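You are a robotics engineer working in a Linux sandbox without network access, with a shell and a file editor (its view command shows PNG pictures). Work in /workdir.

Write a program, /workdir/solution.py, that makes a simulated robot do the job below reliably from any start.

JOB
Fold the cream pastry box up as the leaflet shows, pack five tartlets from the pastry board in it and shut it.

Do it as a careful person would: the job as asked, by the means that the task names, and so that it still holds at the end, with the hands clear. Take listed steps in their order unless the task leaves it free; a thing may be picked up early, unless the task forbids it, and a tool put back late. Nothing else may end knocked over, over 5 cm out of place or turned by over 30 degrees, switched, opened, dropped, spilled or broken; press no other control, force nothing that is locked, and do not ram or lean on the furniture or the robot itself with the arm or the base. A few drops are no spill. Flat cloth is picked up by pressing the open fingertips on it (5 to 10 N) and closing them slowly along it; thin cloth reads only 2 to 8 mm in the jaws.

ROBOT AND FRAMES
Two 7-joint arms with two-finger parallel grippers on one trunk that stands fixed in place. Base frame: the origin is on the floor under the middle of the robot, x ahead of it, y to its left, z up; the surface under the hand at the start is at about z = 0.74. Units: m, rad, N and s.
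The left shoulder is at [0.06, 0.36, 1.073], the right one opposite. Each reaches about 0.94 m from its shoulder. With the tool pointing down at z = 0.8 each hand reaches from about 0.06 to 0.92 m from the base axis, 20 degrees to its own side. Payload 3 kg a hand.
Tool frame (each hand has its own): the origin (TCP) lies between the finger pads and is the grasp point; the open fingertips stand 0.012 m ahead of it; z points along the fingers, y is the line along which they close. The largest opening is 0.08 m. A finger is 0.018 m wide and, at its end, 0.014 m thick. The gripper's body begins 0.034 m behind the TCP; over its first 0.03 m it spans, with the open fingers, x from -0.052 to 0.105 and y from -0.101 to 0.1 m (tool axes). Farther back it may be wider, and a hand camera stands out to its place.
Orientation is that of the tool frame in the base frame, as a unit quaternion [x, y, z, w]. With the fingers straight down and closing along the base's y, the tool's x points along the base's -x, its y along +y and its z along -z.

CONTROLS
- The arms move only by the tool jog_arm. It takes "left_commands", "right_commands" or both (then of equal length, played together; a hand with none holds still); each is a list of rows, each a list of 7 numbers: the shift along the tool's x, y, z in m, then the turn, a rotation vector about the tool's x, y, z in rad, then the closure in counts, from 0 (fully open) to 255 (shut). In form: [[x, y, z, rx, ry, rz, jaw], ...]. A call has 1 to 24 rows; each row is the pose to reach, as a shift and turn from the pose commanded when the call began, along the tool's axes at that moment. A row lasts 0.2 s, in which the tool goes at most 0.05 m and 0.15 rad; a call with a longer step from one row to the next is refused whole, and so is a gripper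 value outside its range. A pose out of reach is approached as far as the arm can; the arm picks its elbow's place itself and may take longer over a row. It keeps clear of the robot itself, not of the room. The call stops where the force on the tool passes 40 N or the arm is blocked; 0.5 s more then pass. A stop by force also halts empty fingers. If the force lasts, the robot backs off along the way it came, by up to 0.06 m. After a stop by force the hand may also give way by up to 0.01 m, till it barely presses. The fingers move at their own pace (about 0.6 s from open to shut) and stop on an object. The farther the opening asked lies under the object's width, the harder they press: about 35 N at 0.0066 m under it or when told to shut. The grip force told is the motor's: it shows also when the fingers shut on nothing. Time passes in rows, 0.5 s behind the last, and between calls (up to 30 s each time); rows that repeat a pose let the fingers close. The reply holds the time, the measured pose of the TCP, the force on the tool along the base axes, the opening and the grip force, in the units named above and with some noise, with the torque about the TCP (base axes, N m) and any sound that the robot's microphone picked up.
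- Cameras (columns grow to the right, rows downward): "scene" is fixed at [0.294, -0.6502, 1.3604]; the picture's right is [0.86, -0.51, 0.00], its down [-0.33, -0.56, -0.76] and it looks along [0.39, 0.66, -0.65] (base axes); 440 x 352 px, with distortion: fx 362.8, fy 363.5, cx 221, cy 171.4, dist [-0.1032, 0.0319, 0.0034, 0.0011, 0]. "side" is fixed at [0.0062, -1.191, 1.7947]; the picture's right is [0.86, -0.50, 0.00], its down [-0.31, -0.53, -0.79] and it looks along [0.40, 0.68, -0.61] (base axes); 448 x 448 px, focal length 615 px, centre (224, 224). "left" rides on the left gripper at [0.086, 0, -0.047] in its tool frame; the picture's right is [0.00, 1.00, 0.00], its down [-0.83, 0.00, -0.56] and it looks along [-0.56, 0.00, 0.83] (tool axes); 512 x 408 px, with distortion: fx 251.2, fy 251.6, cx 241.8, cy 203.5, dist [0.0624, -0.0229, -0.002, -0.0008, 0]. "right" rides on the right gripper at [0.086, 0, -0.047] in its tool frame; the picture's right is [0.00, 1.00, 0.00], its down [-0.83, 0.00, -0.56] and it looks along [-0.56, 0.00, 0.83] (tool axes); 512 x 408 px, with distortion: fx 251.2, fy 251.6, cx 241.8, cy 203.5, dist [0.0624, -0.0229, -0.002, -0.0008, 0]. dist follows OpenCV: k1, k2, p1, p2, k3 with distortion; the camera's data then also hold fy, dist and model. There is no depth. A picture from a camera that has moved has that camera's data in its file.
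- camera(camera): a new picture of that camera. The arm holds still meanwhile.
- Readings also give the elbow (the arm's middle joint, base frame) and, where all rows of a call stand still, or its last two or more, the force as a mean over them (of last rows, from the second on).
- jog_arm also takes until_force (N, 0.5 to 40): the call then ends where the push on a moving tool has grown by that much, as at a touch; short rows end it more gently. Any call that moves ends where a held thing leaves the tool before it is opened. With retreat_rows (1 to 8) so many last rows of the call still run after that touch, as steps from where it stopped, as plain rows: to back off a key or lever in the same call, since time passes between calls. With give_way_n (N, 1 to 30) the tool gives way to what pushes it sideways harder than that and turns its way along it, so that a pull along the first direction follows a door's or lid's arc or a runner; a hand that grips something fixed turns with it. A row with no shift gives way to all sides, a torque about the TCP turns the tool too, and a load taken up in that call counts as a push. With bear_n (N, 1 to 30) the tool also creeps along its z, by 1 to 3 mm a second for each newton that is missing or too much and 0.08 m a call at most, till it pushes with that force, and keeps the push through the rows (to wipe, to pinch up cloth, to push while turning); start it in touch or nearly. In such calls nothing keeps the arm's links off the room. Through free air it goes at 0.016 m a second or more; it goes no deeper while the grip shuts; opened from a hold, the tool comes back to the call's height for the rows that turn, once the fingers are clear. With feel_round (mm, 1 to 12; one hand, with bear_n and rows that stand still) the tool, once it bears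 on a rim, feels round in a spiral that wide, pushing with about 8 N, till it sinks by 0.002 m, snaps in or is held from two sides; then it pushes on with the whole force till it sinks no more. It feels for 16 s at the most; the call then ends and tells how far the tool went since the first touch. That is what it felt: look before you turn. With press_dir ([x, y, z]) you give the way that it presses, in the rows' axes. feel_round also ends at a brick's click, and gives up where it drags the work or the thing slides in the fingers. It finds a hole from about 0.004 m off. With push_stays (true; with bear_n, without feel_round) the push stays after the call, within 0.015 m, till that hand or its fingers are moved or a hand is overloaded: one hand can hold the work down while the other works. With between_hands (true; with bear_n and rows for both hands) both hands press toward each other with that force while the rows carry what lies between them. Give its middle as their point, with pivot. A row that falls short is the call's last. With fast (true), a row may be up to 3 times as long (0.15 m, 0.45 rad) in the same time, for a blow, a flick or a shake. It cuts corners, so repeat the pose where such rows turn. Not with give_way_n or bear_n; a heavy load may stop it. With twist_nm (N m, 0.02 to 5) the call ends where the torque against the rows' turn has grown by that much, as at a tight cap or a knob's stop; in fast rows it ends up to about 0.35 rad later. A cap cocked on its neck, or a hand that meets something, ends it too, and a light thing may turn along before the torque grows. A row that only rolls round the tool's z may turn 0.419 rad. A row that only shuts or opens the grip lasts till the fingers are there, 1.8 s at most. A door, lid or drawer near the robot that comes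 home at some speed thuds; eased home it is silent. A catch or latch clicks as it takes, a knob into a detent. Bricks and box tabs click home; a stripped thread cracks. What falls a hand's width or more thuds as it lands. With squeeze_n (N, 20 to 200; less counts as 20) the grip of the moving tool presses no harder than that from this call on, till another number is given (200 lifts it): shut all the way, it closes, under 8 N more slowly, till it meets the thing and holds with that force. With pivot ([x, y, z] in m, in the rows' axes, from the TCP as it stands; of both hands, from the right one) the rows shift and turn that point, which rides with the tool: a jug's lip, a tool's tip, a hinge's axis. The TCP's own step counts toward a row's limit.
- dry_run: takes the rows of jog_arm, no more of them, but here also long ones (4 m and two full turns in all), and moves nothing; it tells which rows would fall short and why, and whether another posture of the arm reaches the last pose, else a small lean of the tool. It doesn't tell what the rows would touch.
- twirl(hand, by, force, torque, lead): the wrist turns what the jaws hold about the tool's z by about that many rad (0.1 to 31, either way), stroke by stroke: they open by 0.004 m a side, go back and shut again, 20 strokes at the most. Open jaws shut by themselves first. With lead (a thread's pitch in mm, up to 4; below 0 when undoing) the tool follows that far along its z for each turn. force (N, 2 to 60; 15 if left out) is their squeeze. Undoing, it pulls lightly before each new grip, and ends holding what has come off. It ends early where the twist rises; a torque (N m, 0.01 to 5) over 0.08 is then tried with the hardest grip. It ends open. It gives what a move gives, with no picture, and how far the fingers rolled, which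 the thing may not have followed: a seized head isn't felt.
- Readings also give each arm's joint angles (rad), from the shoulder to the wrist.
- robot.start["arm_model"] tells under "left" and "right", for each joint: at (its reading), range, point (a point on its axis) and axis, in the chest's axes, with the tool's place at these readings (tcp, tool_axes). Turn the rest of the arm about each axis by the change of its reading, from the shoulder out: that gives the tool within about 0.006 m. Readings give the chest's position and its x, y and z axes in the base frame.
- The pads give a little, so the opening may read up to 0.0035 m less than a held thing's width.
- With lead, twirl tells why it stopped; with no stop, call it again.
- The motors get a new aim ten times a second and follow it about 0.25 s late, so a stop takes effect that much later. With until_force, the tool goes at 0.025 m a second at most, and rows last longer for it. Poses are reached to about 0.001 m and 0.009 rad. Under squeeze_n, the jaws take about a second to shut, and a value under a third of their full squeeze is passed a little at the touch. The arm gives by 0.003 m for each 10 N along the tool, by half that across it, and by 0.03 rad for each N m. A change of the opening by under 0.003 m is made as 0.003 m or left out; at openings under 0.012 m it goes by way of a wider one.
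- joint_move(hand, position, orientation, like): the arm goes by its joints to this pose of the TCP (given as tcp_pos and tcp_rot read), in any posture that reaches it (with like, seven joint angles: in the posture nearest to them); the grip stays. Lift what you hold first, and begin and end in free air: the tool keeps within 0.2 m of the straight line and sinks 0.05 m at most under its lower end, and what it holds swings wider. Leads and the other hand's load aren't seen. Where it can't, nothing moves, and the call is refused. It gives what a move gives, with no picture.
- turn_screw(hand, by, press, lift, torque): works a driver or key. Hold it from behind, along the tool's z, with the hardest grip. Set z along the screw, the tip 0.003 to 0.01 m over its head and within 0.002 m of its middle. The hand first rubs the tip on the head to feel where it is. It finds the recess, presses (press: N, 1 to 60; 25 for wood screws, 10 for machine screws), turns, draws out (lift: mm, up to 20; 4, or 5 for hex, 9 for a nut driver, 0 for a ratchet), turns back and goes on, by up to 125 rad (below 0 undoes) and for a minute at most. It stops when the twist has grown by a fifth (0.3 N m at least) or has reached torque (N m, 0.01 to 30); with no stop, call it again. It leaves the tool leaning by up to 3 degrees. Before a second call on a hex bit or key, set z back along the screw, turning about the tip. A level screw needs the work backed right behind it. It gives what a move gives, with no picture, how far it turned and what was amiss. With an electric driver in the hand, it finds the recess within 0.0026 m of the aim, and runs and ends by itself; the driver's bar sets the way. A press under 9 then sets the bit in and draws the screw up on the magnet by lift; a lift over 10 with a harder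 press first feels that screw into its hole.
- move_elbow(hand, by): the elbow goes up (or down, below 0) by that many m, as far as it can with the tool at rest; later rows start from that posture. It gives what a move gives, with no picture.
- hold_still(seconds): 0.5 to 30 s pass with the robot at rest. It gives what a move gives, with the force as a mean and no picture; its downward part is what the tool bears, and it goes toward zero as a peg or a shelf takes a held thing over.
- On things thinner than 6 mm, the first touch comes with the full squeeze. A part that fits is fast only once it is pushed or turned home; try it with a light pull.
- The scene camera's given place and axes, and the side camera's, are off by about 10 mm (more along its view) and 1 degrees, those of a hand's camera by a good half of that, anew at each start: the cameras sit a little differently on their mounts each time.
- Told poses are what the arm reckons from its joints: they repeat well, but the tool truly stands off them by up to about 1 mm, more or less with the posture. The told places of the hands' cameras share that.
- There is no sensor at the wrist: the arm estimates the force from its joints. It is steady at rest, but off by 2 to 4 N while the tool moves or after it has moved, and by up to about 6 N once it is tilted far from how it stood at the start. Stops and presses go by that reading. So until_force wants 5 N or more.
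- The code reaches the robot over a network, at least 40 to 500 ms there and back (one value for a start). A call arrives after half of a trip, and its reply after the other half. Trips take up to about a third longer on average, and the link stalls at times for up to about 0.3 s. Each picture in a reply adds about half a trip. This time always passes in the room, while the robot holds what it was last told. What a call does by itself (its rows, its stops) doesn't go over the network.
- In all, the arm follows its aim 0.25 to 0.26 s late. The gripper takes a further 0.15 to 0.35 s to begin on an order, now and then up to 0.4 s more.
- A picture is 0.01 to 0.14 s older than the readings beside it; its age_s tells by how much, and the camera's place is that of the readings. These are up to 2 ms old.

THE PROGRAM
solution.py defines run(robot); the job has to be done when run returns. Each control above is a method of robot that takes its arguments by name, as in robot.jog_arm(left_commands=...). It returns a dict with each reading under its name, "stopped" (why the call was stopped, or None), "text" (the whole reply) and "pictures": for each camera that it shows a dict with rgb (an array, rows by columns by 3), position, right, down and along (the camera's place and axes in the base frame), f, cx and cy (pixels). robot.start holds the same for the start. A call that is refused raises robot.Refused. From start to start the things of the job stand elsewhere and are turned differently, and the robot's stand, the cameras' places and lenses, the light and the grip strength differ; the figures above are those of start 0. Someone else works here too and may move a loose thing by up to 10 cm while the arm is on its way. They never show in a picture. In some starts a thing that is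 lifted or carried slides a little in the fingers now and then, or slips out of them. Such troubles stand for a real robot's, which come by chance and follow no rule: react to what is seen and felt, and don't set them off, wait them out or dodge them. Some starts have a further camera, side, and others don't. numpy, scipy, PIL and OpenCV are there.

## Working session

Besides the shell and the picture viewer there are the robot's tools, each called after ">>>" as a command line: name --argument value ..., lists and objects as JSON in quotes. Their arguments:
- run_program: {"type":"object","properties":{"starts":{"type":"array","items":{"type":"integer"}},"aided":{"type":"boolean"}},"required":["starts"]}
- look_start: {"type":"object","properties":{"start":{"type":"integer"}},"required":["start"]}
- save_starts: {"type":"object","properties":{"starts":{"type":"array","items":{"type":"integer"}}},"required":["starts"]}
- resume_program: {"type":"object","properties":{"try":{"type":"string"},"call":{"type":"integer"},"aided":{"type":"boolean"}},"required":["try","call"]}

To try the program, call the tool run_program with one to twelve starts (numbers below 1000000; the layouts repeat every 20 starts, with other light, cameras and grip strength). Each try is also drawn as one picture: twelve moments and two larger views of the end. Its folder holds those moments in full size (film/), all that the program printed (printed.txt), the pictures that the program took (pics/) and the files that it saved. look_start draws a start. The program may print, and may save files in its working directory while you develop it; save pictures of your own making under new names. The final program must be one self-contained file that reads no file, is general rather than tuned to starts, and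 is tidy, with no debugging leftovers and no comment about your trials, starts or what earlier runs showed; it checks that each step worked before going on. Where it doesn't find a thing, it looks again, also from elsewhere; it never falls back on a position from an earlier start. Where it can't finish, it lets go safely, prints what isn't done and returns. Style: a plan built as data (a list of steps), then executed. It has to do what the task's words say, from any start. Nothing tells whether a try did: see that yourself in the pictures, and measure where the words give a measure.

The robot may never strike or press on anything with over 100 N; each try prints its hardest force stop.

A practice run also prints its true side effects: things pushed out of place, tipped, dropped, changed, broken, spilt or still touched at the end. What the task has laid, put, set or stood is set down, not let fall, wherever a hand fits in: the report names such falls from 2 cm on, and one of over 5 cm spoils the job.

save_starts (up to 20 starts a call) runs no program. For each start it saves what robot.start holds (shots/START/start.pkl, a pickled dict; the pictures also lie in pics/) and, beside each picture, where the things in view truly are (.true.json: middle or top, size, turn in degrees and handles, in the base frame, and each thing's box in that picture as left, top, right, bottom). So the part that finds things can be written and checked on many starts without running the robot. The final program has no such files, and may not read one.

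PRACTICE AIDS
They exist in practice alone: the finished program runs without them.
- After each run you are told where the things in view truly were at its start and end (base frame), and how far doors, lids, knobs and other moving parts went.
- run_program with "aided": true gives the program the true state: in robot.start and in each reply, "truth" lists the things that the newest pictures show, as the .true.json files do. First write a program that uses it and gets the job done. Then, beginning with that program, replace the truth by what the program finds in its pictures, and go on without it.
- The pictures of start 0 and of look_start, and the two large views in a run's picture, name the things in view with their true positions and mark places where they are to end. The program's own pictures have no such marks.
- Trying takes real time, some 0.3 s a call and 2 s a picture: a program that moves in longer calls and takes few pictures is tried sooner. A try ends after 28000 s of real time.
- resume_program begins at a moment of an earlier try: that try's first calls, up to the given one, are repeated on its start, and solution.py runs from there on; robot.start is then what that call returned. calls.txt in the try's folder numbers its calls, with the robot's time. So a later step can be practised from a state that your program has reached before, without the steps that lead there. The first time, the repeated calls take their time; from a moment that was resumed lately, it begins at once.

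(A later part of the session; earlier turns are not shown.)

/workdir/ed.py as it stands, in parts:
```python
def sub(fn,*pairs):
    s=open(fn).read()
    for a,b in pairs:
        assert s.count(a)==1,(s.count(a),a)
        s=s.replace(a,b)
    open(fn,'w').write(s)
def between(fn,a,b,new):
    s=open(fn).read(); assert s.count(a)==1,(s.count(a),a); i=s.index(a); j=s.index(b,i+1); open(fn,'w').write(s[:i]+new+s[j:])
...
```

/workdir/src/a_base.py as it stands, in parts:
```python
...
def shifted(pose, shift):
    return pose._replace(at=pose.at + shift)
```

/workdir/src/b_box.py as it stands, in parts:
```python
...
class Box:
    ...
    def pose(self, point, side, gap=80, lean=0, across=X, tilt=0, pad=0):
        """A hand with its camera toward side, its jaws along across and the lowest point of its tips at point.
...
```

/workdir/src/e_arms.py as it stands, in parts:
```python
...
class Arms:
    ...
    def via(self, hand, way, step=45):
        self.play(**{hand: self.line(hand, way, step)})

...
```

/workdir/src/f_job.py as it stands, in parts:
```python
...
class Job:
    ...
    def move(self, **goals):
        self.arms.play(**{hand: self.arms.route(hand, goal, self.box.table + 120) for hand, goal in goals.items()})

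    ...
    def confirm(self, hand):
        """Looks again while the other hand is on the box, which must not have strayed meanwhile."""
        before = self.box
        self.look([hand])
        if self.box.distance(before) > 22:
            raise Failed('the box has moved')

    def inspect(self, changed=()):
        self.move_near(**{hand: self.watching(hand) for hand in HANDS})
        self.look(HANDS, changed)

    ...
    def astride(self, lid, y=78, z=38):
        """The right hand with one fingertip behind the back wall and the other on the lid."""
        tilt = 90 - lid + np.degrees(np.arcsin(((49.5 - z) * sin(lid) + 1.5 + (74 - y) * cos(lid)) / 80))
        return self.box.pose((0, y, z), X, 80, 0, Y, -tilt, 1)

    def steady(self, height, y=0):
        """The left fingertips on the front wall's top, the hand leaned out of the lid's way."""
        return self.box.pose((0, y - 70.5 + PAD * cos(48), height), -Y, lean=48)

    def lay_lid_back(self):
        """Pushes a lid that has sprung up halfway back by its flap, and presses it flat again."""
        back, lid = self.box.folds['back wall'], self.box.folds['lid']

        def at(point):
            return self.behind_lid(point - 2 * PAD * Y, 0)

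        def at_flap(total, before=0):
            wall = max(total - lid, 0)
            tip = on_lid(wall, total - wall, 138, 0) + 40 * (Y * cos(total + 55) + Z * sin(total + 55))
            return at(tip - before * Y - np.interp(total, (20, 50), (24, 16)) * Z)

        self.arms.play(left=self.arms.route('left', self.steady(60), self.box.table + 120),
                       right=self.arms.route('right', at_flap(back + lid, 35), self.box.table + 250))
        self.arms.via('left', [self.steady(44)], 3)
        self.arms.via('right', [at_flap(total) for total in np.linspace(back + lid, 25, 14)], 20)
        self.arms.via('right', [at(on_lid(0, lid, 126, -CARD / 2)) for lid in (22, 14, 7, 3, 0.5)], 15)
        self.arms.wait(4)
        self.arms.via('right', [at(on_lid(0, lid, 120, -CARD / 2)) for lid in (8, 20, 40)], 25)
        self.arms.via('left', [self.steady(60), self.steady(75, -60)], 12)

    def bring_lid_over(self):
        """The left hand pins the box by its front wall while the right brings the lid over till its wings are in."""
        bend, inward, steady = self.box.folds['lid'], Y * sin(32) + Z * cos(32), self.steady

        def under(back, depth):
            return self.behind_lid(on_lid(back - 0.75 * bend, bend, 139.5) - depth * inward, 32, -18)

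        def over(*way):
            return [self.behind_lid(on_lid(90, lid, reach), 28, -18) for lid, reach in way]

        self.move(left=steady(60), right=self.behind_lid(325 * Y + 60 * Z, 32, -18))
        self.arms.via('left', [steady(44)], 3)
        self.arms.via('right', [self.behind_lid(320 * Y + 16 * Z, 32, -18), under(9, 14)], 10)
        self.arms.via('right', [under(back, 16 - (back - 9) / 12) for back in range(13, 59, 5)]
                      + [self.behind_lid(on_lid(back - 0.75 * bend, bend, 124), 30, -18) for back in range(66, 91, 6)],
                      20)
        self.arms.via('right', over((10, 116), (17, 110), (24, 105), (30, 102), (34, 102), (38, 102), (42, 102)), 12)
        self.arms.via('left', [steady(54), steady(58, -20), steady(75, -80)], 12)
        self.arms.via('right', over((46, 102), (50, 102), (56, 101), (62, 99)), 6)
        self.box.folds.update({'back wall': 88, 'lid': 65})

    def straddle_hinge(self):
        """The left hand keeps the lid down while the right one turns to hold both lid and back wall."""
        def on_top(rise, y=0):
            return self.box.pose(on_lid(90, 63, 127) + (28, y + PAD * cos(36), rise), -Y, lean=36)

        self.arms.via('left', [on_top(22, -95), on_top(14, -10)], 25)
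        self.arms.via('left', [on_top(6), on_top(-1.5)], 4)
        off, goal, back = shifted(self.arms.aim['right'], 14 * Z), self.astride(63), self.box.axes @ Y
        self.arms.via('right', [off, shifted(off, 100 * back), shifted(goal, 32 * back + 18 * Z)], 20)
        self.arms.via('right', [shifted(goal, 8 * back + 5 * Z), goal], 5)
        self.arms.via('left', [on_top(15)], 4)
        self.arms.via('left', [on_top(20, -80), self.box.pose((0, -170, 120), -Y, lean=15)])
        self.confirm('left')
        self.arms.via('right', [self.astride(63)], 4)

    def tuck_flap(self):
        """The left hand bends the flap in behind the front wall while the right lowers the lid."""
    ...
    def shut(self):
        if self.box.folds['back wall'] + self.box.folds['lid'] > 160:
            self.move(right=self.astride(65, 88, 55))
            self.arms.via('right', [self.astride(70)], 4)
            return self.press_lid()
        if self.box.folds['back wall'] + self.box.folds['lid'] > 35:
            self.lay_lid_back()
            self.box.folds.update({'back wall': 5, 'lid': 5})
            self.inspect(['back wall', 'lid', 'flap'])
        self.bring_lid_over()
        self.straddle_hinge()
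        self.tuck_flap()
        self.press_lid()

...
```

```bash
cd /workdir && cat src/a_base.py src/b_box.py src/e_arms.py src/g_plan.py
```

```text
"""Folds a pastry box from its flat blank, packs five tartlets in it and shuts it.

Lengths are in mm and angles in degrees. PLAN, at the end, lists the steps; after each one the
hand cameras measure where the box stands and at what angles its creases rest.
"""
from collections import namedtuple
from contextlib import suppress

import cv2
import numpy as np
from scipy.spatial.transform import Rotation

X, Y, Z = np.eye(3)
HANDS = ('left', 'right')
TIP = 12.0  # the fingertips stand this far ahead of the TCP
PAD = 8.5  # half a finger's width

Pose = namedtuple('Pose', 'at axes gap')


class Failed(Exception):
    """A step went wrong; it may be tried again."""


class OutOfReach(Failed):
    """An arm fell short of a pose."""


def sin(angle):
    return np.sin(np.radians(angle))


def cos(angle):
    return np.cos(np.radians(angle))


def wrap(angle):
    return (angle + 180) % 360 - 180


def norm(vector):
    return float(np.linalg.norm(vector))


def heading(angle):
    return np.array([cos(angle), sin(angle), 0])


def bearing(vector):
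    return np.degrees(np.arctan2(vector[1], vector[0]))


def turn(axis, angle):
    """Rotation matrix about a unit axis."""
    cross = np.array([[0, -axis[2], axis[1]], [axis[2], 0, -axis[0]], [-axis[1], axis[0], 0]])
    return np.eye(3) + sin(angle) * cross + (1 - cos(angle)) * cross @ cross


def leaning(side, lean):
    """Axes of a tool that points down, its camera toward side and its body leaned that way."""
    x, z = side * cos(lean) - Z * sin(lean), -Z * cos(lean) - side * sin(lean)
    return np.column_stack([x, np.cross(z, x), z])


def shifted(pose, shift):
    return pose._replace(at=pose.at + shift)
# ---------------------------------------------------------------------------
# The box: its die-cut outline and where its panels are at given fold angles
# ---------------------------------------------------------------------------
# Box frame: origin on the table under the middle of the base, +y toward the lid.
# 'near' and 'far' panels lie at +x and -x. Outlines start with their crease.

CARD = 3.0
SPRING = 0.58  # share of a right-angled fold that stays when it is let go


def symmetric(half):
    """Outline that is mirrored about x = 0."""
    return [(-half[0][0], half[0][1])] + half + [(-x, y) for x, y in half[:0:-1]]


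def both_sides(name, parent, axis, outline):
    return {f'{side} {name}': (parent.format(side), (axis[0], axis[1] * s, 0), [(s * x, y) for x, y in outline])
            for side, s in (('near', 1), ('far', -1))}


PANELS = {  # name: (parent, crease axis, outline)
    'base': (None, None, symmetric([(96.5, -74), (96.5, 74)])),
    **both_sides('side', 'base', (0, -1), [(96.5, -71), (96.5, 71), (144.5, 71), (144.5, -71)]),
    **both_sides('front ear', '{} side', (-1, 0),
                 [(100.3, -71), (142.6, -71), (142.6, -112), (132, -130.7), (100.3, -130.7)]),
    **both_sides('back ear', '{} side', (1, 0), [(100, 71), (142.6, 71), (142.6, 107), (132, 126.5), (100, 126.5)]),
    'front wall': ('base', (-1, 0, 0), symmetric([(96.5, -74), (96.5, -122)])),
    'wall top': ('front wall', (-1, 0, 0), symmetric([(94.5, -122), (94.5, -129)])),
    'inner wall': ('wall top', (-1, 0, 0), symmetric([(94.5, -129), (90.5, -175)])),
    **both_sides('tab', 'inner wall', (-1, 0), [(36, -175), (71, -175), (71, -178), (36, -178)]),
    'back wall': ('base', (1, 0, 0), symmetric([(96.5, 74), (96.5, 122)])),
    'lid': ('back wall', (1, 0, 0), symmetric([(92, 122), (92, 260)])),
    'flap': ('lid', (1, 0, 0), symmetric([(87, 260), (75.7, 300)])),
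    **both_sides('wing', 'lid', (0, -1), [(92, 127), (92, 253), (132, 239), (132, 172), (117.5, 145.7), (105.4, 133.3)]),
}
NAMES = list(PANELS)
CREASES = [name for name in NAMES[1:] if 'tab' not in name]
TRAY = {'near side': 89.5, 'far side': 89.5, 'near front ear': 90, 'far front ear': 90, 'front wall': 89.5,
        'wall top': 86, 'inner wall': 93.5}  # creases that the double wall locks


class Box:
    """Place on the table and fold angles of the box."""

    def __init__(self, x, y, yaw, table, folds=None):
        self.x, self.y, self.yaw, self.table = x, y, yaw, table
        self.folds = dict(folds or dict.fromkeys(NAMES[1:], 0.0))

    def copy(self):
        return Box(self.x, self.y, self.yaw, self.table, self.folds)

    def add(self, key, amount):
        if key in self.folds:
            self.folds[key] += amount
        else:
            setattr(self, key, getattr(self, key) + amount)

    @property
    def origin(self):
        return np.array([self.x, self.y, self.table])

    @property
    def axes(self):
        return turn(Z, self.yaw)

    @property
    def curl(self):
        """How far the inner wall is rolled over the front wall."""
        return self.folds['wall top'] + self.folds['inner wall']

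    @property
    def is_tray(self):
        return self.folds['front wall'] > 78 and self.curl > 150

    def world(self, point):
        return self.origin + self.axes @ point

    def local(self, point):
        return (point - self.origin) @ self.axes

    def distance(self, other):
        """Roughly how far the rim stands from that of the other box."""
        return norm(self.origin - other.origin) + 2.5 * abs(wrap(self.yaw - other.yaw))

    def panels(self):
        """Turn and shift that carry each panel from the flat blank to its place."""
        placed = {'base': (self.axes, self.origin + Z * CARD / 2)}
        for name, (parent, axis, outline) in list(PANELS.items())[1:]:
            (rot, shift), fold, hinge = placed[parent], turn(axis, self.folds[name]), np.array([*outline[0], 0])
            placed[name] = rot @ fold, shift + rot @ (hinge - fold @ hinge)
        return np.array([r for r, _ in placed.values()]), np.array([t for _, t in placed.values()])

    def pose(self, point, side, gap=80, lean=0, across=X, tilt=0, pad=0):
        """A hand with its camera toward side, its jaws along across and the lowest point of its tips at point.

        The point lies midway between the fingers, or with pad = 1 or -1 on the pad toward or against across.
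        tilt rolls the hand so that the finger toward across rises.
        """
        roll = turn(np.cross(across, Z), tilt)
        axes = roll @ leaning(side, lean)
        tcp = np.array(point, float) - roll @ across * pad * gap / 2 - axes[:, 2] * TIP + Z * PAD * abs(sin(lean))
        return Pose(self.world(tcp), self.axes @ axes, gap)

    def corner(self, point, side, gap=80, lean=0):
        """A hand leaned toward side, with the corner of its tips that leads away from side at point."""
        return self.pose(point + side * PAD * cos(lean) - Z * 2 * PAD * sin(lean), side, gap, lean)

    def turned(self, pose, point, axis, angle):
        rot, point = turn(self.axes @ axis, angle), self.world(point)
        return Pose(point + rot @ (pose.at - point), rot @ pose.axes, pose.gap)


def on_panel(reach, angle):
    """Distance from the crease and height of a point on the outer face of a panel that is raised by angle."""
    return reach * cos(angle) + CARD / 2 * sin(angle), CARD / 2 * (1 - cos(angle)) + reach * sin(angle)


def on_inner_wall(top, inner, reach):
    """y and z of a point on the inner wall's outer face, with the front wall upright."""
    point = np.array([-74, 49.5]) + 7 * np.array([sin(top), cos(top)])
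    angle = top + inner
    return point + reach * np.array([sin(angle), cos(angle)]) + CARD / 2 * np.array([-cos(angle), sin(angle)])


def on_lid(back, lid, reach, off=CARD / 2):
    """A point on the lid's outer face, with the back wall's and the lid's creases at these angles."""
    angle = back + lid
    return (74 * Y + CARD / 2 * Z + 48 * (Y * cos(back) + Z * sin(back))
            + reach * (Y * cos(angle) + Z * sin(angle)) + off * (Y * sin(angle) - Z * cos(angle)))


def on_flap(lid, flap, reach):
    """A point on the flap's outer face, with the back wall upright."""
    angle = lid + flap
    return on_lid(90, lid, 138, 0) + reach * (Z * cos(angle) - Y * sin(angle)) + CARD / 2 * (
        Y * cos(angle) + Z * sin(angle))


# ---------------------------------------------------------------------------
# Moving the arms
# ---------------------------------------------------------------------------

CAMERA = np.array([86, 0, -47]), 34.1  # a hand camera's place in the tool frame, and its slant
OUTWARD = {'left': Y, 'right': -Y}
SHOULDERS = {'left': np.array([60, 360, 0]), 'right': np.array([60, -360, 0])}
ELBOWS_OUT = {'left': [-0.19, 0.52, 0.75, 1.93, -0.46, 0.87, -0.77],
              'right': [-1.25, 0.65, 1.22, 2.11, -0.78, 0.94, -1.16]}


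def gaze(eye, azimuth, pitch):
    """The hand whose camera is at eye, stands out toward azimuth and looks inward by pitch from straight down."""
    axes = leaning(heading(azimuth), pitch - CAMERA[1])
    return Pose(eye - axes @ CAMERA[0], axes, 80)


class Arms:
    """Plays paths of absolute poses, and keeps track of what each hand was last told."""

    def __init__(self, robot):
        self.robot, self.now, self.clicks = robot, robot.start, 0
        self.aim = {hand: self.measured(hand) for hand in HANDS}

    def measured(self, hand):
        return Pose(1000 * np.array(self.now[f'{hand}_tcp_pos']),
                    Rotation.from_quat(self.now[f'{hand}_tcp_rot']).as_matrix(), 1000 * self.now[f'{hand}_finger_gap'])

    def give(self, hand):
        """How far the hand is pushed off its aim."""
        return self.measured(hand).at - self.aim[hand].at

    def sync(self, hand):
        self.aim[hand] = self.measured(hand)._replace(gap=self.aim[hand].gap)

    def wait(self, seconds):
        self.now = self.robot.hold_still(seconds=seconds)

    def row(self, hand, pose):
        at, axes, _ = self.aim[hand]
        return [*((pose.at - at) @ axes / 1000).tolist(),
                *Rotation.from_matrix(axes.T @ pose.axes).as_rotvec().tolist(),
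                float(np.clip(255 * (1 - pose.gap / 80), 0, 255))]

    def play(self, **paths):
        """One row for each pose; a hand with a shorter path waits at its end."""
        for _ in range(40):
            count = min(max(map(len, paths.values())), 24)
            parts = {hand: (path + path[-1:] * count)[:count] for hand, path in paths.items()}
            self.now = self.robot.jog_arm(**{f'{hand}_commands': [self.row(hand, pose) for pose in part]
                                             for hand, part in parts.items()})
            self.aim.update({hand: part[-1] for hand, part in parts.items()})
            self.clicks += self.now['text'].count('click')
            stopped = self.now['stopped']
            if stopped or 'out of reach' in self.now['text']:
                for hand in paths:
                    self.sync(hand)
                if not stopped:
                    raise OutOfReach('a pose is out of reach')
                if 'left the tool' not in stopped:
                    raise Failed(stopped)
                count = np.argmin([sum(norm(part[i].at - self.aim[hand].at) for hand, part in parts.items())
                                   for i in range(count)])
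            if count >= max(map(len, paths.values())):
                return
            paths = {hand: path[count:] or path[-1:] for hand, path in paths.items()}
            if stopped:
                paths = {hand: self.line(hand, path[:1], 12) + path[1:] for hand, path in paths.items()}
        raise Failed('a move keeps being stopped')

    def line(self, hand, way, step=45):
        """Rows that lead through the poses of way, at most step apart."""
        rows, last = [], self.aim[hand]
        for pose in way:
            spin = Rotation.from_matrix(last.axes.T @ pose.axes).as_rotvec()
            count = int(max(1, np.ceil(norm(pose.at - last.at) / step), np.ceil(norm(spin) / 0.14)))
            rows += [Pose(last.at + (pose.at - last.at) * share,
                          last.axes @ Rotation.from_rotvec(spin * share).as_matrix(), pose.gap)
                     for share in np.arange(1, count + 1) / count]
            last = pose
        return rows

    def via(self, hand, way, step=45):
        self.play(**{hand: self.line(hand, way, step)})

    def route(self, hand, goal, safe):
        """Rows that go up to a safe height, across, and down to the goal, turning the way the wrist can."""
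        start = self.aim[hand]
        up, over = (shifted(pose, Z * max(safe - pose.at[2], 0)) for pose in (start, goal))
        way = [up] if safe > start.at[2] else []
        middle = bearing(OUTWARD[hand]) + (20 if hand == 'left' else -20)
        first, last = (wrap(bearing(pose.axes[:, 0]) - middle) for pose in (start, goal))
        if abs(last - first) > 120:
            way.append(Pose((up.at + over.at) / 2, leaning(heading(middle + (first + last) / 2), 0), goal.gap))
        return self.line(hand, way + [over, goal])

    def touch(self, hand, depth):
        """Goes down till the hand meets something, by depth at most. Tells whether it did."""
        path = self.line(hand, [shifted(self.aim[hand], -Z * depth)], 3)
        self.now = self.robot.jog_arm(until_force=8, **{f'{hand}_commands': [self.row(hand, pose) for pose in path]})
        self.sync(hand)
        return bool(self.now['stopped'])

    def elbow_out(self, hand, pose):
        self.now = self.robot.joint_move(hand=hand, position=(pose.at / 1000).tolist(), like=ELBOWS_OUT[hand],
                                         orientation=Rotation.from_matrix(pose.axes).as_quat().tolist())
        self.aim[hand] = pose._replace(gap=self.aim[hand].gap)

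    def balls(self, seer):
        """What of the robot may stand in the picture of this hand's camera."""
        return [ball for hand in HANDS for ball in hand_balls(
            *self.measured(hand), None if hand == seer else 1000 * np.array(self.now[f'{hand}_elbow']))]


# rests: the angles between which these creases, or sums of them, must rest once the hands are off.
Step = namedtuple('Step', 'name action arguments rests tries', defaults=((), {}, 4))
DOUBLE_WALL = {'near side': (75, 105), 'far side': (75, 105), 'front wall': (80, 100),
               'wall top + inner wall': (150, 210)}

PLAN = [
    Step('find the blank and the pastry board', Job.survey),
    Step('feel the height of the table', Job.feel_table),
    Step('lay the blank square', Job.lay_square),
    Step('calibrate the hand cameras', Job.calibrate),
    Step('set the blank in its place', Job.lay_square),
    *[Step(f'raise the {which} side', Job.raise_side, (which,), {f'{which} side': (20, 60)}, 12)
      for which in ('near', 'far')],
    *[Step(f'fold the {which} side up', Job.fold_side, (which,), {f'{which} side': (68, 92)})
      for which in ('far', 'near')],
    *[Step(f'fold the {which} {end} ear in', Job.fold_ear, (which, end, angle), {f'{which} {end} ear': (80, 100)})
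      for end, angle in (('back', 154), ('front', 152)) for which in ('near', 'far')],
    Step('raise the front wall and roll the inner wall over', Job.fold_front, (), DOUBLE_WALL),
    Step('press the tabs into their slots', Job.press_tabs, (), DOUBLE_WALL),
    Step('move the tray within reach', Job.carry_tray, (68,)),
    Step('crease the back wall and the lid', Job.crease_lid, (), {'back wall': (2, 14), 'lid': (2, 14)}),
    *[Step(f'fold the {which} wing in', Job.fold_wing, (which,), {f'{which} wing': (82, 100)})
      for which in ('far', 'near')],
    Step('fold the flap in', Job.fold_flap, (), {'flap': (38, 68)}),
    Step('move the tray wholly onto the table', Job.carry_tray, (115,)),
    *[Step(f'pack tartlet {count}', Job.pack, (count,), tries=6) for count in range(1, 6)],
    Step('shut the lid', Job.shut, (), {'back wall + lid': (172, 188), 'flap': (60, 112)}),
]


def run(robot):
    job = Job(robot)
    for index, step in enumerate(PLAN):
        if not job.carry_out(step):
            print('Not done:', '; '.join(step.name for step in PLAN[index:]))
            break
    else:
        print('Done: the box is folded, packed and shut.')
    job.stand_clear()
```

```bash
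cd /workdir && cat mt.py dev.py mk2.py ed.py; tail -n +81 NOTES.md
```

```text
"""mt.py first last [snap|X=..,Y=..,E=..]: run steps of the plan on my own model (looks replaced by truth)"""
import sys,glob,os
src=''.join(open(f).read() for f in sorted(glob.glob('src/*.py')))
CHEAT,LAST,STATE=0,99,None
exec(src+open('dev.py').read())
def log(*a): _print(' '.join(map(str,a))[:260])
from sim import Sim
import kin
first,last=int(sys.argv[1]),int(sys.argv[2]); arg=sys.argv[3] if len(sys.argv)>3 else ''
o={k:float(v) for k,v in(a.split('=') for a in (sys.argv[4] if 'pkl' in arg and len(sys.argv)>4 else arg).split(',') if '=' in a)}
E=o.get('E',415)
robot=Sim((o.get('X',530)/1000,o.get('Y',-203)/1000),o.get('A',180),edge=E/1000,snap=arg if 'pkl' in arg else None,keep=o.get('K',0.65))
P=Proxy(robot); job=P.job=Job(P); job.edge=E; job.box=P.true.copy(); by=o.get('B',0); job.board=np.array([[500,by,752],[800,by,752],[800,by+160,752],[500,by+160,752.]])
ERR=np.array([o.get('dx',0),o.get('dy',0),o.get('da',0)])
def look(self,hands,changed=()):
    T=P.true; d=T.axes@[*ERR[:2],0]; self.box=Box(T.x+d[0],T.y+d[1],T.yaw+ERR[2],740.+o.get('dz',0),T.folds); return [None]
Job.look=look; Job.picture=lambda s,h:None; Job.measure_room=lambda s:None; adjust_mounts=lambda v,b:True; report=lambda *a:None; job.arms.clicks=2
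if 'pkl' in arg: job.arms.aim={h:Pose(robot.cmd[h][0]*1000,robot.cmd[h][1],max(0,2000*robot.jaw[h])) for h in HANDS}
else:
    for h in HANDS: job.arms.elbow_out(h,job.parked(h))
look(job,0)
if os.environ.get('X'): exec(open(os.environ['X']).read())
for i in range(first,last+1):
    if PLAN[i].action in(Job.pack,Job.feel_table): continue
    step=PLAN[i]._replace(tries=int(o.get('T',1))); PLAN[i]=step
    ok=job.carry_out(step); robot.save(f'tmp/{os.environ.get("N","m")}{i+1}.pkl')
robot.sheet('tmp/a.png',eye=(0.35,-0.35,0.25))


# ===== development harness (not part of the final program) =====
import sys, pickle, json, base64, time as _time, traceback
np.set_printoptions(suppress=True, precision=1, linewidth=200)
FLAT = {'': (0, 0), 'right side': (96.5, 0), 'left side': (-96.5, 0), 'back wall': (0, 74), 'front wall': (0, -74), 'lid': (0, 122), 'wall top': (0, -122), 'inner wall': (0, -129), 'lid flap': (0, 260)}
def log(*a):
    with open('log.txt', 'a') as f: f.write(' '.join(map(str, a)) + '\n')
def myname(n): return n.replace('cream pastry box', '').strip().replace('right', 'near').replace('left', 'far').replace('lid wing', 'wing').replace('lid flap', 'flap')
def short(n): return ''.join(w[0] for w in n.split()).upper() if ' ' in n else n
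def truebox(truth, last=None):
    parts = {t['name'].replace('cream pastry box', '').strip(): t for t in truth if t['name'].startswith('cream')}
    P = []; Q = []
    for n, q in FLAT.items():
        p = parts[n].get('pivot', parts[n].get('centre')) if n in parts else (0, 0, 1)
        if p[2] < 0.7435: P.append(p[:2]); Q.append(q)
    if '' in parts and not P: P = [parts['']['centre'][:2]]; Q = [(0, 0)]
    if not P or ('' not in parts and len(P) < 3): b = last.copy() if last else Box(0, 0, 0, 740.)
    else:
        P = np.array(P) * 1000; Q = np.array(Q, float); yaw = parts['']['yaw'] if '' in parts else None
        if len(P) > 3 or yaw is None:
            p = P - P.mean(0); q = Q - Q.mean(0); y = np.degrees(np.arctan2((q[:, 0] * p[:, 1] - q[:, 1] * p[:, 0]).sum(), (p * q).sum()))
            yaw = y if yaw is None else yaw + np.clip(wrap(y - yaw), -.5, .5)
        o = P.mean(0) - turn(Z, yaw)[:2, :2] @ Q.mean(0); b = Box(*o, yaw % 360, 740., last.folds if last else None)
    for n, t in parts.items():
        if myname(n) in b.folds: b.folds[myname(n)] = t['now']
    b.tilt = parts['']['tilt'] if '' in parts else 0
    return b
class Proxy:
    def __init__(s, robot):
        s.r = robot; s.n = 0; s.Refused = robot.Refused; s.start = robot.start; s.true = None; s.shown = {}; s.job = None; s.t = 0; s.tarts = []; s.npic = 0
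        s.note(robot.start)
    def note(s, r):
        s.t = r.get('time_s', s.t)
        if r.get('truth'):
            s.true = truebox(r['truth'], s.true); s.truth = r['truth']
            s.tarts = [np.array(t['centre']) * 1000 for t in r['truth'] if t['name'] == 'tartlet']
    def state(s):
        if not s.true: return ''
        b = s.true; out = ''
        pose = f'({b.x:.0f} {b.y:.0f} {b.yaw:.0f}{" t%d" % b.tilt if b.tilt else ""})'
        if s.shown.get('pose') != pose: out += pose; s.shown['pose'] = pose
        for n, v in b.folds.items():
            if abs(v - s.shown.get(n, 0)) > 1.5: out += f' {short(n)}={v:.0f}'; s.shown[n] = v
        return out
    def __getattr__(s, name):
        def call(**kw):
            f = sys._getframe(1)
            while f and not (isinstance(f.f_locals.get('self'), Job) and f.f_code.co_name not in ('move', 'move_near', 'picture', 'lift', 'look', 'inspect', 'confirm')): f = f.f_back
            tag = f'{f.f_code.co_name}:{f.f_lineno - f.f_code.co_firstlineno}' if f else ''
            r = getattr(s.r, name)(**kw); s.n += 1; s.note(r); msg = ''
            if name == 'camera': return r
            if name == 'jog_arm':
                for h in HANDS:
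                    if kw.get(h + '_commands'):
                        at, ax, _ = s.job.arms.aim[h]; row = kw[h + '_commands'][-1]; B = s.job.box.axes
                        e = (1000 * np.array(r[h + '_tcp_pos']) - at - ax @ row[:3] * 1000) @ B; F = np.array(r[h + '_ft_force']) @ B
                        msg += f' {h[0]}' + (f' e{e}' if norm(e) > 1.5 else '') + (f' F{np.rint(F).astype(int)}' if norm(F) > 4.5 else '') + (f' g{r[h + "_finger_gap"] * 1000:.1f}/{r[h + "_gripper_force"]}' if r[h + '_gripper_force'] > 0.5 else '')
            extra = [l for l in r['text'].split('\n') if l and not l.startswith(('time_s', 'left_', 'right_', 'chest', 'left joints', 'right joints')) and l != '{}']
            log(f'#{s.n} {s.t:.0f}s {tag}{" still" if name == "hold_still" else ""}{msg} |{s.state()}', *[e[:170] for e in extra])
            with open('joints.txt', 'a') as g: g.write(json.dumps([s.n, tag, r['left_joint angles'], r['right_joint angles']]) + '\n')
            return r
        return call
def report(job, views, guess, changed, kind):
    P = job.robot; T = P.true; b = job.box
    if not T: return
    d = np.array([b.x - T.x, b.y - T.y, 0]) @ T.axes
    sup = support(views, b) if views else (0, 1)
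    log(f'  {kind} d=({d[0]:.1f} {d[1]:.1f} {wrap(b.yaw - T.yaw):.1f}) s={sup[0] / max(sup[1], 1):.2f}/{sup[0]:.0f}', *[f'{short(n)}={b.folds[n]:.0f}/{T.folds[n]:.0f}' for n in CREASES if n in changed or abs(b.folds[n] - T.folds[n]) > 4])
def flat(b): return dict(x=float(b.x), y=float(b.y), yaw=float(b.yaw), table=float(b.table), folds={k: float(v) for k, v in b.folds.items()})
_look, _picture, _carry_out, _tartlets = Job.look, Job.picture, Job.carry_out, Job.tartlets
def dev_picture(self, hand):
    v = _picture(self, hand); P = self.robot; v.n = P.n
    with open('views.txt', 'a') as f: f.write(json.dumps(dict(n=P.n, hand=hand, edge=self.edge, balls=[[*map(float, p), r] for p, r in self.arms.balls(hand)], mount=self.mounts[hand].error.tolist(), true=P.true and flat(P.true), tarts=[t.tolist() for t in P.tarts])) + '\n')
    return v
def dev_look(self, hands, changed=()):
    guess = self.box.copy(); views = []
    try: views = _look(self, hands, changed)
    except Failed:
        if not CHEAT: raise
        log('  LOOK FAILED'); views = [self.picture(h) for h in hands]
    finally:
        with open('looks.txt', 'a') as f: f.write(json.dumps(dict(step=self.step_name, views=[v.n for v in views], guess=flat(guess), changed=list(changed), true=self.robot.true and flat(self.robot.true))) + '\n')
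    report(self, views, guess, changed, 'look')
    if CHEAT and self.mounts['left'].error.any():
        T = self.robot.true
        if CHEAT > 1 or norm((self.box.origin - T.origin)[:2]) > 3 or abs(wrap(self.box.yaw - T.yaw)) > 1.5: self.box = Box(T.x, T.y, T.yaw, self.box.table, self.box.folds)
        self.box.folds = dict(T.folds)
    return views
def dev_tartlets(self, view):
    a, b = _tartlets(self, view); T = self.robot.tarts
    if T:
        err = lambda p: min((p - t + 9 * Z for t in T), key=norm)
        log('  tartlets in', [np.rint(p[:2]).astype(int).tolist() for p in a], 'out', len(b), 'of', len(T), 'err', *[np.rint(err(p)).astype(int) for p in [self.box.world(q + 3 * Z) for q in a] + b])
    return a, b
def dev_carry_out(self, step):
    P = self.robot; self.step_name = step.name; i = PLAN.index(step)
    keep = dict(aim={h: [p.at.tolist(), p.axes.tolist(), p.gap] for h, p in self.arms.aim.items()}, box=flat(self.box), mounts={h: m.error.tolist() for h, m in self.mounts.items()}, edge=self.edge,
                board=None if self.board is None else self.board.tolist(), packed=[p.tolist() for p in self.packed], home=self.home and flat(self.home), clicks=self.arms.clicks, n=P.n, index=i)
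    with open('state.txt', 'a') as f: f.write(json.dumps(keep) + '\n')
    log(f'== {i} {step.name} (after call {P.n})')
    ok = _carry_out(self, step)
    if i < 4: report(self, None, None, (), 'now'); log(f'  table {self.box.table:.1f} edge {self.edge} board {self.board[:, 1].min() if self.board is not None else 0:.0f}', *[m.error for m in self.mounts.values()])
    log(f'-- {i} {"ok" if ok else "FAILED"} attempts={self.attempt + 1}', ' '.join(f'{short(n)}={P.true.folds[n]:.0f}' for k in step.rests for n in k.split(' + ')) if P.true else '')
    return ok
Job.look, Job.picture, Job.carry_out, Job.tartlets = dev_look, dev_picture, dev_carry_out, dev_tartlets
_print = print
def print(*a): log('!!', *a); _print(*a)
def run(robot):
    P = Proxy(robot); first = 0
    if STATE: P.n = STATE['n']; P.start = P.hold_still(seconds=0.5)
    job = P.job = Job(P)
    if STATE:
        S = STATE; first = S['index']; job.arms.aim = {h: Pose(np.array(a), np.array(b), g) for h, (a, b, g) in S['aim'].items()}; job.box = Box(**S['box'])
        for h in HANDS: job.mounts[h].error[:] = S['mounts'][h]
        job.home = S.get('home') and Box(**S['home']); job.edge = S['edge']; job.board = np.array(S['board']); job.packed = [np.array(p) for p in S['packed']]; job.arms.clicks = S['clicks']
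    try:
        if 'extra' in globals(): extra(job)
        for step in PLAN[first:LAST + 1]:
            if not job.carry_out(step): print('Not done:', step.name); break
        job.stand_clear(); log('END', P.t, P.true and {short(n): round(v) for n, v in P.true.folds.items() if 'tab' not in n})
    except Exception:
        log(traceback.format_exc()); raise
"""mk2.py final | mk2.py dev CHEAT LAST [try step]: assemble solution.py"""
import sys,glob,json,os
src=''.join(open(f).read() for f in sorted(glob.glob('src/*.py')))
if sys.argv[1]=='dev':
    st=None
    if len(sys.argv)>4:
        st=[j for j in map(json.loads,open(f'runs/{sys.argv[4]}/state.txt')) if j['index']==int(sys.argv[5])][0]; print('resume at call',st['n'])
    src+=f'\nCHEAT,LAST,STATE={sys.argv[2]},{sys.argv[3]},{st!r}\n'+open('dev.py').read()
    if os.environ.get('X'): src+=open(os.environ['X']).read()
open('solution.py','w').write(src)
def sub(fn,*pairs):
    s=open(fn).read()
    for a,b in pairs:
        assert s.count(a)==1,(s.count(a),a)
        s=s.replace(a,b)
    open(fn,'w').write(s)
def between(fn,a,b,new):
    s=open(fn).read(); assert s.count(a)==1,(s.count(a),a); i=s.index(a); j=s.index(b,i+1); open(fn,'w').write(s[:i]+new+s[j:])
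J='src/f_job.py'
```

```bash
cd /workdir && cp src/f_job.py tmp/f_job_ctx10.py && python3 - <<'E'
from ed import *
between(J,"    def lay_lid_back(self):","    def bring_lid_over(self):",'''    def catch_lid(self):
        """Takes a lid that has sprung up halfway: the right hand comes from behind and sets the back wall upright."""
        goal, back = self.astride(34), self.box.axes @ Y
        start = np.interp(self.box.folds['back wall'] + self.box.folds['lid'], (35, 100, 140), (200, 100, 50))
        self.move(left=self.steady(70, -70), right=shifted(goal, start * back))
        self.arms.via('left', [self.steady(54, -15), self.steady(52), self.steady(44)], 5)
        self.arms.via('right', [shifted(goal, 40 * back - 8 * Z), goal, self.astride(42)], 5)
        self.arms.via('left', [self.steady(54), self.steady(58, -20), self.steady(75, -80),
                               self.box.pose((0, -170, 120), -Y, lean=15)], 12)
        self.arms.via('right', [self.astride(lid) for lid in (49, 56, 63)], 5)

''')
sub(J,("""        self.arms.via('left', [on_top(20, -80), self.box.pose((0, -170, 120), -Y, lean=15)])
        self.confirm('left')
        self.arms.via('right', [self.astride(63)], 4)
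""","""        self.arms.via('left', [on_top(20, -80), self.box.pose((0, -170, 120), -Y, lean=15)])
"""),("""        self.arms.via('right', over((46, 102), (50, 102), (56, 101), (62, 99)), 6)
        self.box.folds.update({'back wall': 88, 'lid': 65})
""","""        self.arms.via('right', over((46, 102), (50, 102), (56, 101), (62, 99)), 6)
"""),("""            self.lay_lid_back()
            self.box.folds.update({'back wall': 5, 'lid': 5})
            self.inspect(['back wall', 'lid', 'flap'])
        self.bring_lid_over()
        self.straddle_hinge()
        self.tuck_flap()
""","""            self.catch_lid()
        else:
            self.bring_lid_over()
            self.straddle_hinge()
        self.box.folds.update({'back wall': 88, 'lid': 65})
        self.confirm('left')
        self.arms.via('right', [self.astride(63)], 4)
        self.tuck_flap()
"""))
E
time LOAD=0.1 N=d python3 mt.py 26 26 tmp/c27.pkl 2>&1 | tail -50
```

```text
== 26 shut the lid (after call 0)
#1 406s catch_lid:4 l r |(590 -82 180) NS=89 FS=89 NFE=90 FFE=90 NBE=91 FBE=91 FW=89 WT=85 IW=95 BW=50 lid=52 flap=57 NW=92 FW=92
#2 410s catch_lid:5 l e[ 0.  -0.   6.9] F[ 0  0 17] | WT=91 IW=89 {L.pada|wall top 9, L.padb|wall top 9}
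#3 415s catch_lid:6 r e[-0.   1.7 -0.2] g80.3/0.7 |(590 -82 180 t2) BW=80 lid=55 {L.pada|wall top 9, L.padb|wall top 9, R.fingera|lid 1, R.pada|lid 5, R.padb|back wall 5}
#4 418s catch_lid:7 l |(590 -73 180) NBE=89 FBE=89 WT=85 IW=94 BW=75 lid=58 {L.pada|wall top 3, L.padb|wall top 3, R.padb|back wall 4, R.fingera|lid 1, R.pada|lid 0}
#5 419s catch_lid:9 r | BW=82 lid=69 {R.fingera|lid 5, R.pada|lid 2}
#6 420s shut:12 r |(590 -66 180) {R.fingera|lid 1, R.pada|lid 1}
#7 422s tuck_flap:6 l | {R.pada|lid 1}
#8 424s tuck_flap:7 l | flap=99 {R.pada|lid 1, R.fingera|lid 0, L.fingera|lid flap 0, L.fingerb|lid flap 0, L.pada|lid flap 1, L.padb|lid flap 1}
#9 425s tuck_flap:11 l r |(590 -67 180) lid=72 flap=101 {R.fingera|lid 2, R.pada|lid 3, L.pada|lid flap 1, L.padb|lid flap 1}
#10 426s tuck_flap:11 l r | BW=84 lid=73 flap=104 {R.pada|lid 3, L.pada|lid flap 2, L.padb|lid flap 1, R.fingera|lid 1}
#11 427s tuck_flap:11 l r | lid=75 flap=107 {R.pada|lid 3, L.pada|lid flap 2, L.padb|lid flap 1, R.fingera|lid 1}
#12 428s tuck_flap:11 l r | {R.pada|lid 3, L.pada|lid flap 2, L.padb|lid flap 1}
#13 428s tuck_flap:11 l r e[0.  1.  2.1] F[0 3 5] | lid=77 flap=109 {R.fingera|lid 2, R.pada|lid 4, L.pada|lid flap 2, L.padb|lid flap 1}
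#14 429s tuck_flap:11 l e[-0.  -1.  -1.1] r e[0.  1.3 3. ] F[0 3 7] | {R.fingera|lid 3, R.pada|lid 5, L.pada|lid flap 3, L.padb|lid flap 1}
#15 430s tuck_flap:11 l e[-0.  -1.2 -1.3] F[ 0 -3 -3] r e[0.  1.4 3.4] F[0 3 8] | BW=85 lid=79 {R.fingera|lid 4, R.pada|lid 6, L.pada|lid flap 2, L.padb|lid flap 2}
#16 432s tuck_flap:13 l | lid=81 flap=91 {R.fingera|lid 4, R.pada|lid 6, L.pada|lid flap 2, L.padb|lid flap 2}
#17 433s press_lid:2 r | lid=83 {R.fingera|lid 0, R.pada|lid 4}
#18 434s press_lid:2 r | lid=86 {R.pada|lid 4}
#19 434s press_lid:2 r | BW=87 lid=89 {R.pada|lid 4}
#20 435s press_lid:2 r | lid=90 flap=89 {R.pada|lid 4}
#21 436s press_lid:2 r | NBE=91 FBE=91 {R.pada|lid 4}
#22 436s press_lid:3 still |
#23 440s press_lid:4 r |(590 -60 180) BW=50 lid=53 flap=63 {R.pada|lid 2, R.fingera|lid 1}
#24 441s press_lid:6 still |
#25 442s carry_out:14 l r |
!! shut the lid: the back wall + lid rests at 103 degrees
shut the lid: the back wall + lid rests at 103 degrees
-- 26 FAILED attempts=1 BW=50 lid=53 flap=63
real	0m8.320s
user	0m8.444s
sys	0m0.063s
```

```bash
cd /workdir
ls runs | tail -12; grep -n "== 13" -A62 runs/058_start49/log.txt | cut -c1-200 | tail -42
```

```text
057_start41
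057_start44
057_start48
057_start52
058_start42
058_start46
058_start49
058_start55
058_start56
058_start59
058_start68
058_start72
209-#190 389s roll_inner_wall:16 l e[-1.3  1.4  3. ] F[0 0 5] g38.4/1.1 |(588 -112 182) NFE=93 FFE=93 WT=96 IW=29
210-#191 391s roll_inner_wall:16 l e[-0.9  1.3  2.9] g29.6/4.2 |(588 -110 181) IW=43
211-#192 392s roll_inner_wall:19 l e[-1.1  1.4  3.4] F[1 1 4] g26.4/2.6 |(589 -110 181) NFE=91 FFE=91 WT=98 IW=55
212-#193 394s roll_inner_wall:19 l e[-0.8  2.   4.2] F[ 2 -1  7] g25.0/3.6 | IW=59
213-#194 395s roll_inner_wall:19 l e[-0.9  2.7  4.2] F[3 1 7] g23.2/15.8 |(589 -110 180) FW=89 WT=96 IW=64
214-#195 397s roll_inner_wall:19 l e[-1.1  2.1  3.5] F[2 1 5] g19.6/22.0 |(589 -109 180) NS=89 WT=84 IW=81
215-#196 398s roll_inner_wall:19 l e[-0.9  2.6  2.4] g17.8/18.9 |(588 -109 180) WT=80 IW=87
216-#197 399s roll_inner_wall:19 l e[-0.9  2.9  2.4] g17.6/17.4 |
217-#198 400s roll_inner_wall:19 l e[-0.9  2.8  2.4] g17.2/17.4 | IW=89
218-#199 402s roll_inner_wall:19 l e[-1.2  1.1  3.7] F[0 0 6] g12.2/15.6 |(589 -109 180) WT=70 IW=105
219-#200 403s roll_inner_wall:19 l e[-1.3  1.4  4.6] F[ 3 -3  9] g12.4/8.5 |(589 -110 180)
220-#201 405s roll_inner_wall:19 l e[-1.3  1.8  5.1] |(588 -110 181)
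221-#202 407s roll_inner_wall:19 l |(588 -111 181)
222-#203 408s roll_inner_wall:20 l |
223-#204 411s fold_front:21 r |
224-#205 414s carry_out:14 l r |
225-  look d=(0.6 0.1 -0.1) s=0.80/657 NS=88/88 FS=89/90 NFE=84/90 FW=66/90 WT=95/70 IW=52/105
226-!! raise the front wall and roll the inner wall over: the front wall rests at 66 degrees, the wall top + inner wall rests at 147 degrees
227-#208 419s carry_out:7 l r |
228-  look d=(0.6 -0.3 0.0) s=0.84/578 NS=88/88 FS=89/90 NFE=81/90 FW=74/90 WT=93/70 IW=52/105
229-#211 424s fold_front:8 r |
230-#212 427s fold_front:9 r g2.8/26.2 |(587 -111 181) NFE=87 FW=56 WT=53 IW=60
231-#213 429s raise_front:5 l r g2.8/25.7 |(585 -110 181 t16) FS=73 FW=50 WT=50 IW=56
232-#214 431s raise_front:7 l F[ 2 -5 -2] |
233-#215 434s raise_front:9 l F[ 3 -3  0] r g2.8/26.0 |(586 -111 181)
234-#216 436s raise_front:11 l |(586 -110 181)
235-#217 440s raise_front:13 still |(586 -111 181)
236-#218 443s raise_front:14 l |
237-#219 445s fold_front:15 l r g2.8/26.3 |(586 -110 181)
238-  look d=(2.5 -0.6 0.0) s=0.52/122 NS=79/88 FS=80/74 FW=99/50 WT=93/50
239-#221 449s roll_inner_wall:8 l |
240-#222 452s roll_inner_wall:9 l |(587 -110 181)
241-#223 454s roll_inner_wall:10 l r g2.8/26.0 | NS=79 FS=90
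242-#224 455s roll_inner_wall:13 l F[ 3 -4 -1] |
243-#225 457s roll_inner_wall:13 l |
244-#226 458s roll_inner_wall:13 l |
245-#227 459s roll_inner_wall:13 l |
246-#228 460s roll_inner_wall:13 l |
247-#229 462s roll_inner_wall:16 l e[-0.7  0.1  4.4] F[ 3 -7 10] g39.6/2.6 |(588 -110 181) NS=90 NFE=96 FW=54 WT=61 IW=59
248-#230 464s roll_inner_wall:16 l e[-0.8  0.7 13.1] F[ 8 -9 26] g43.8/3.6 |
249-#231 465s roll_inner_wall:16 l e[-0.9  4.  21.7] F[ 3 -1  6] |(588 -111 181) stops so far: 1, the hardest at 41 N stopped in row 3 (left hand): the force on the tool passed its limit at 41 N (the 
250-!! raise the front wall and roll the inner wall over: stopped in row 3 (left hand): the force on the tool passed its limit at 41 N (the readings are from after the stop); the commanded pose is now
```

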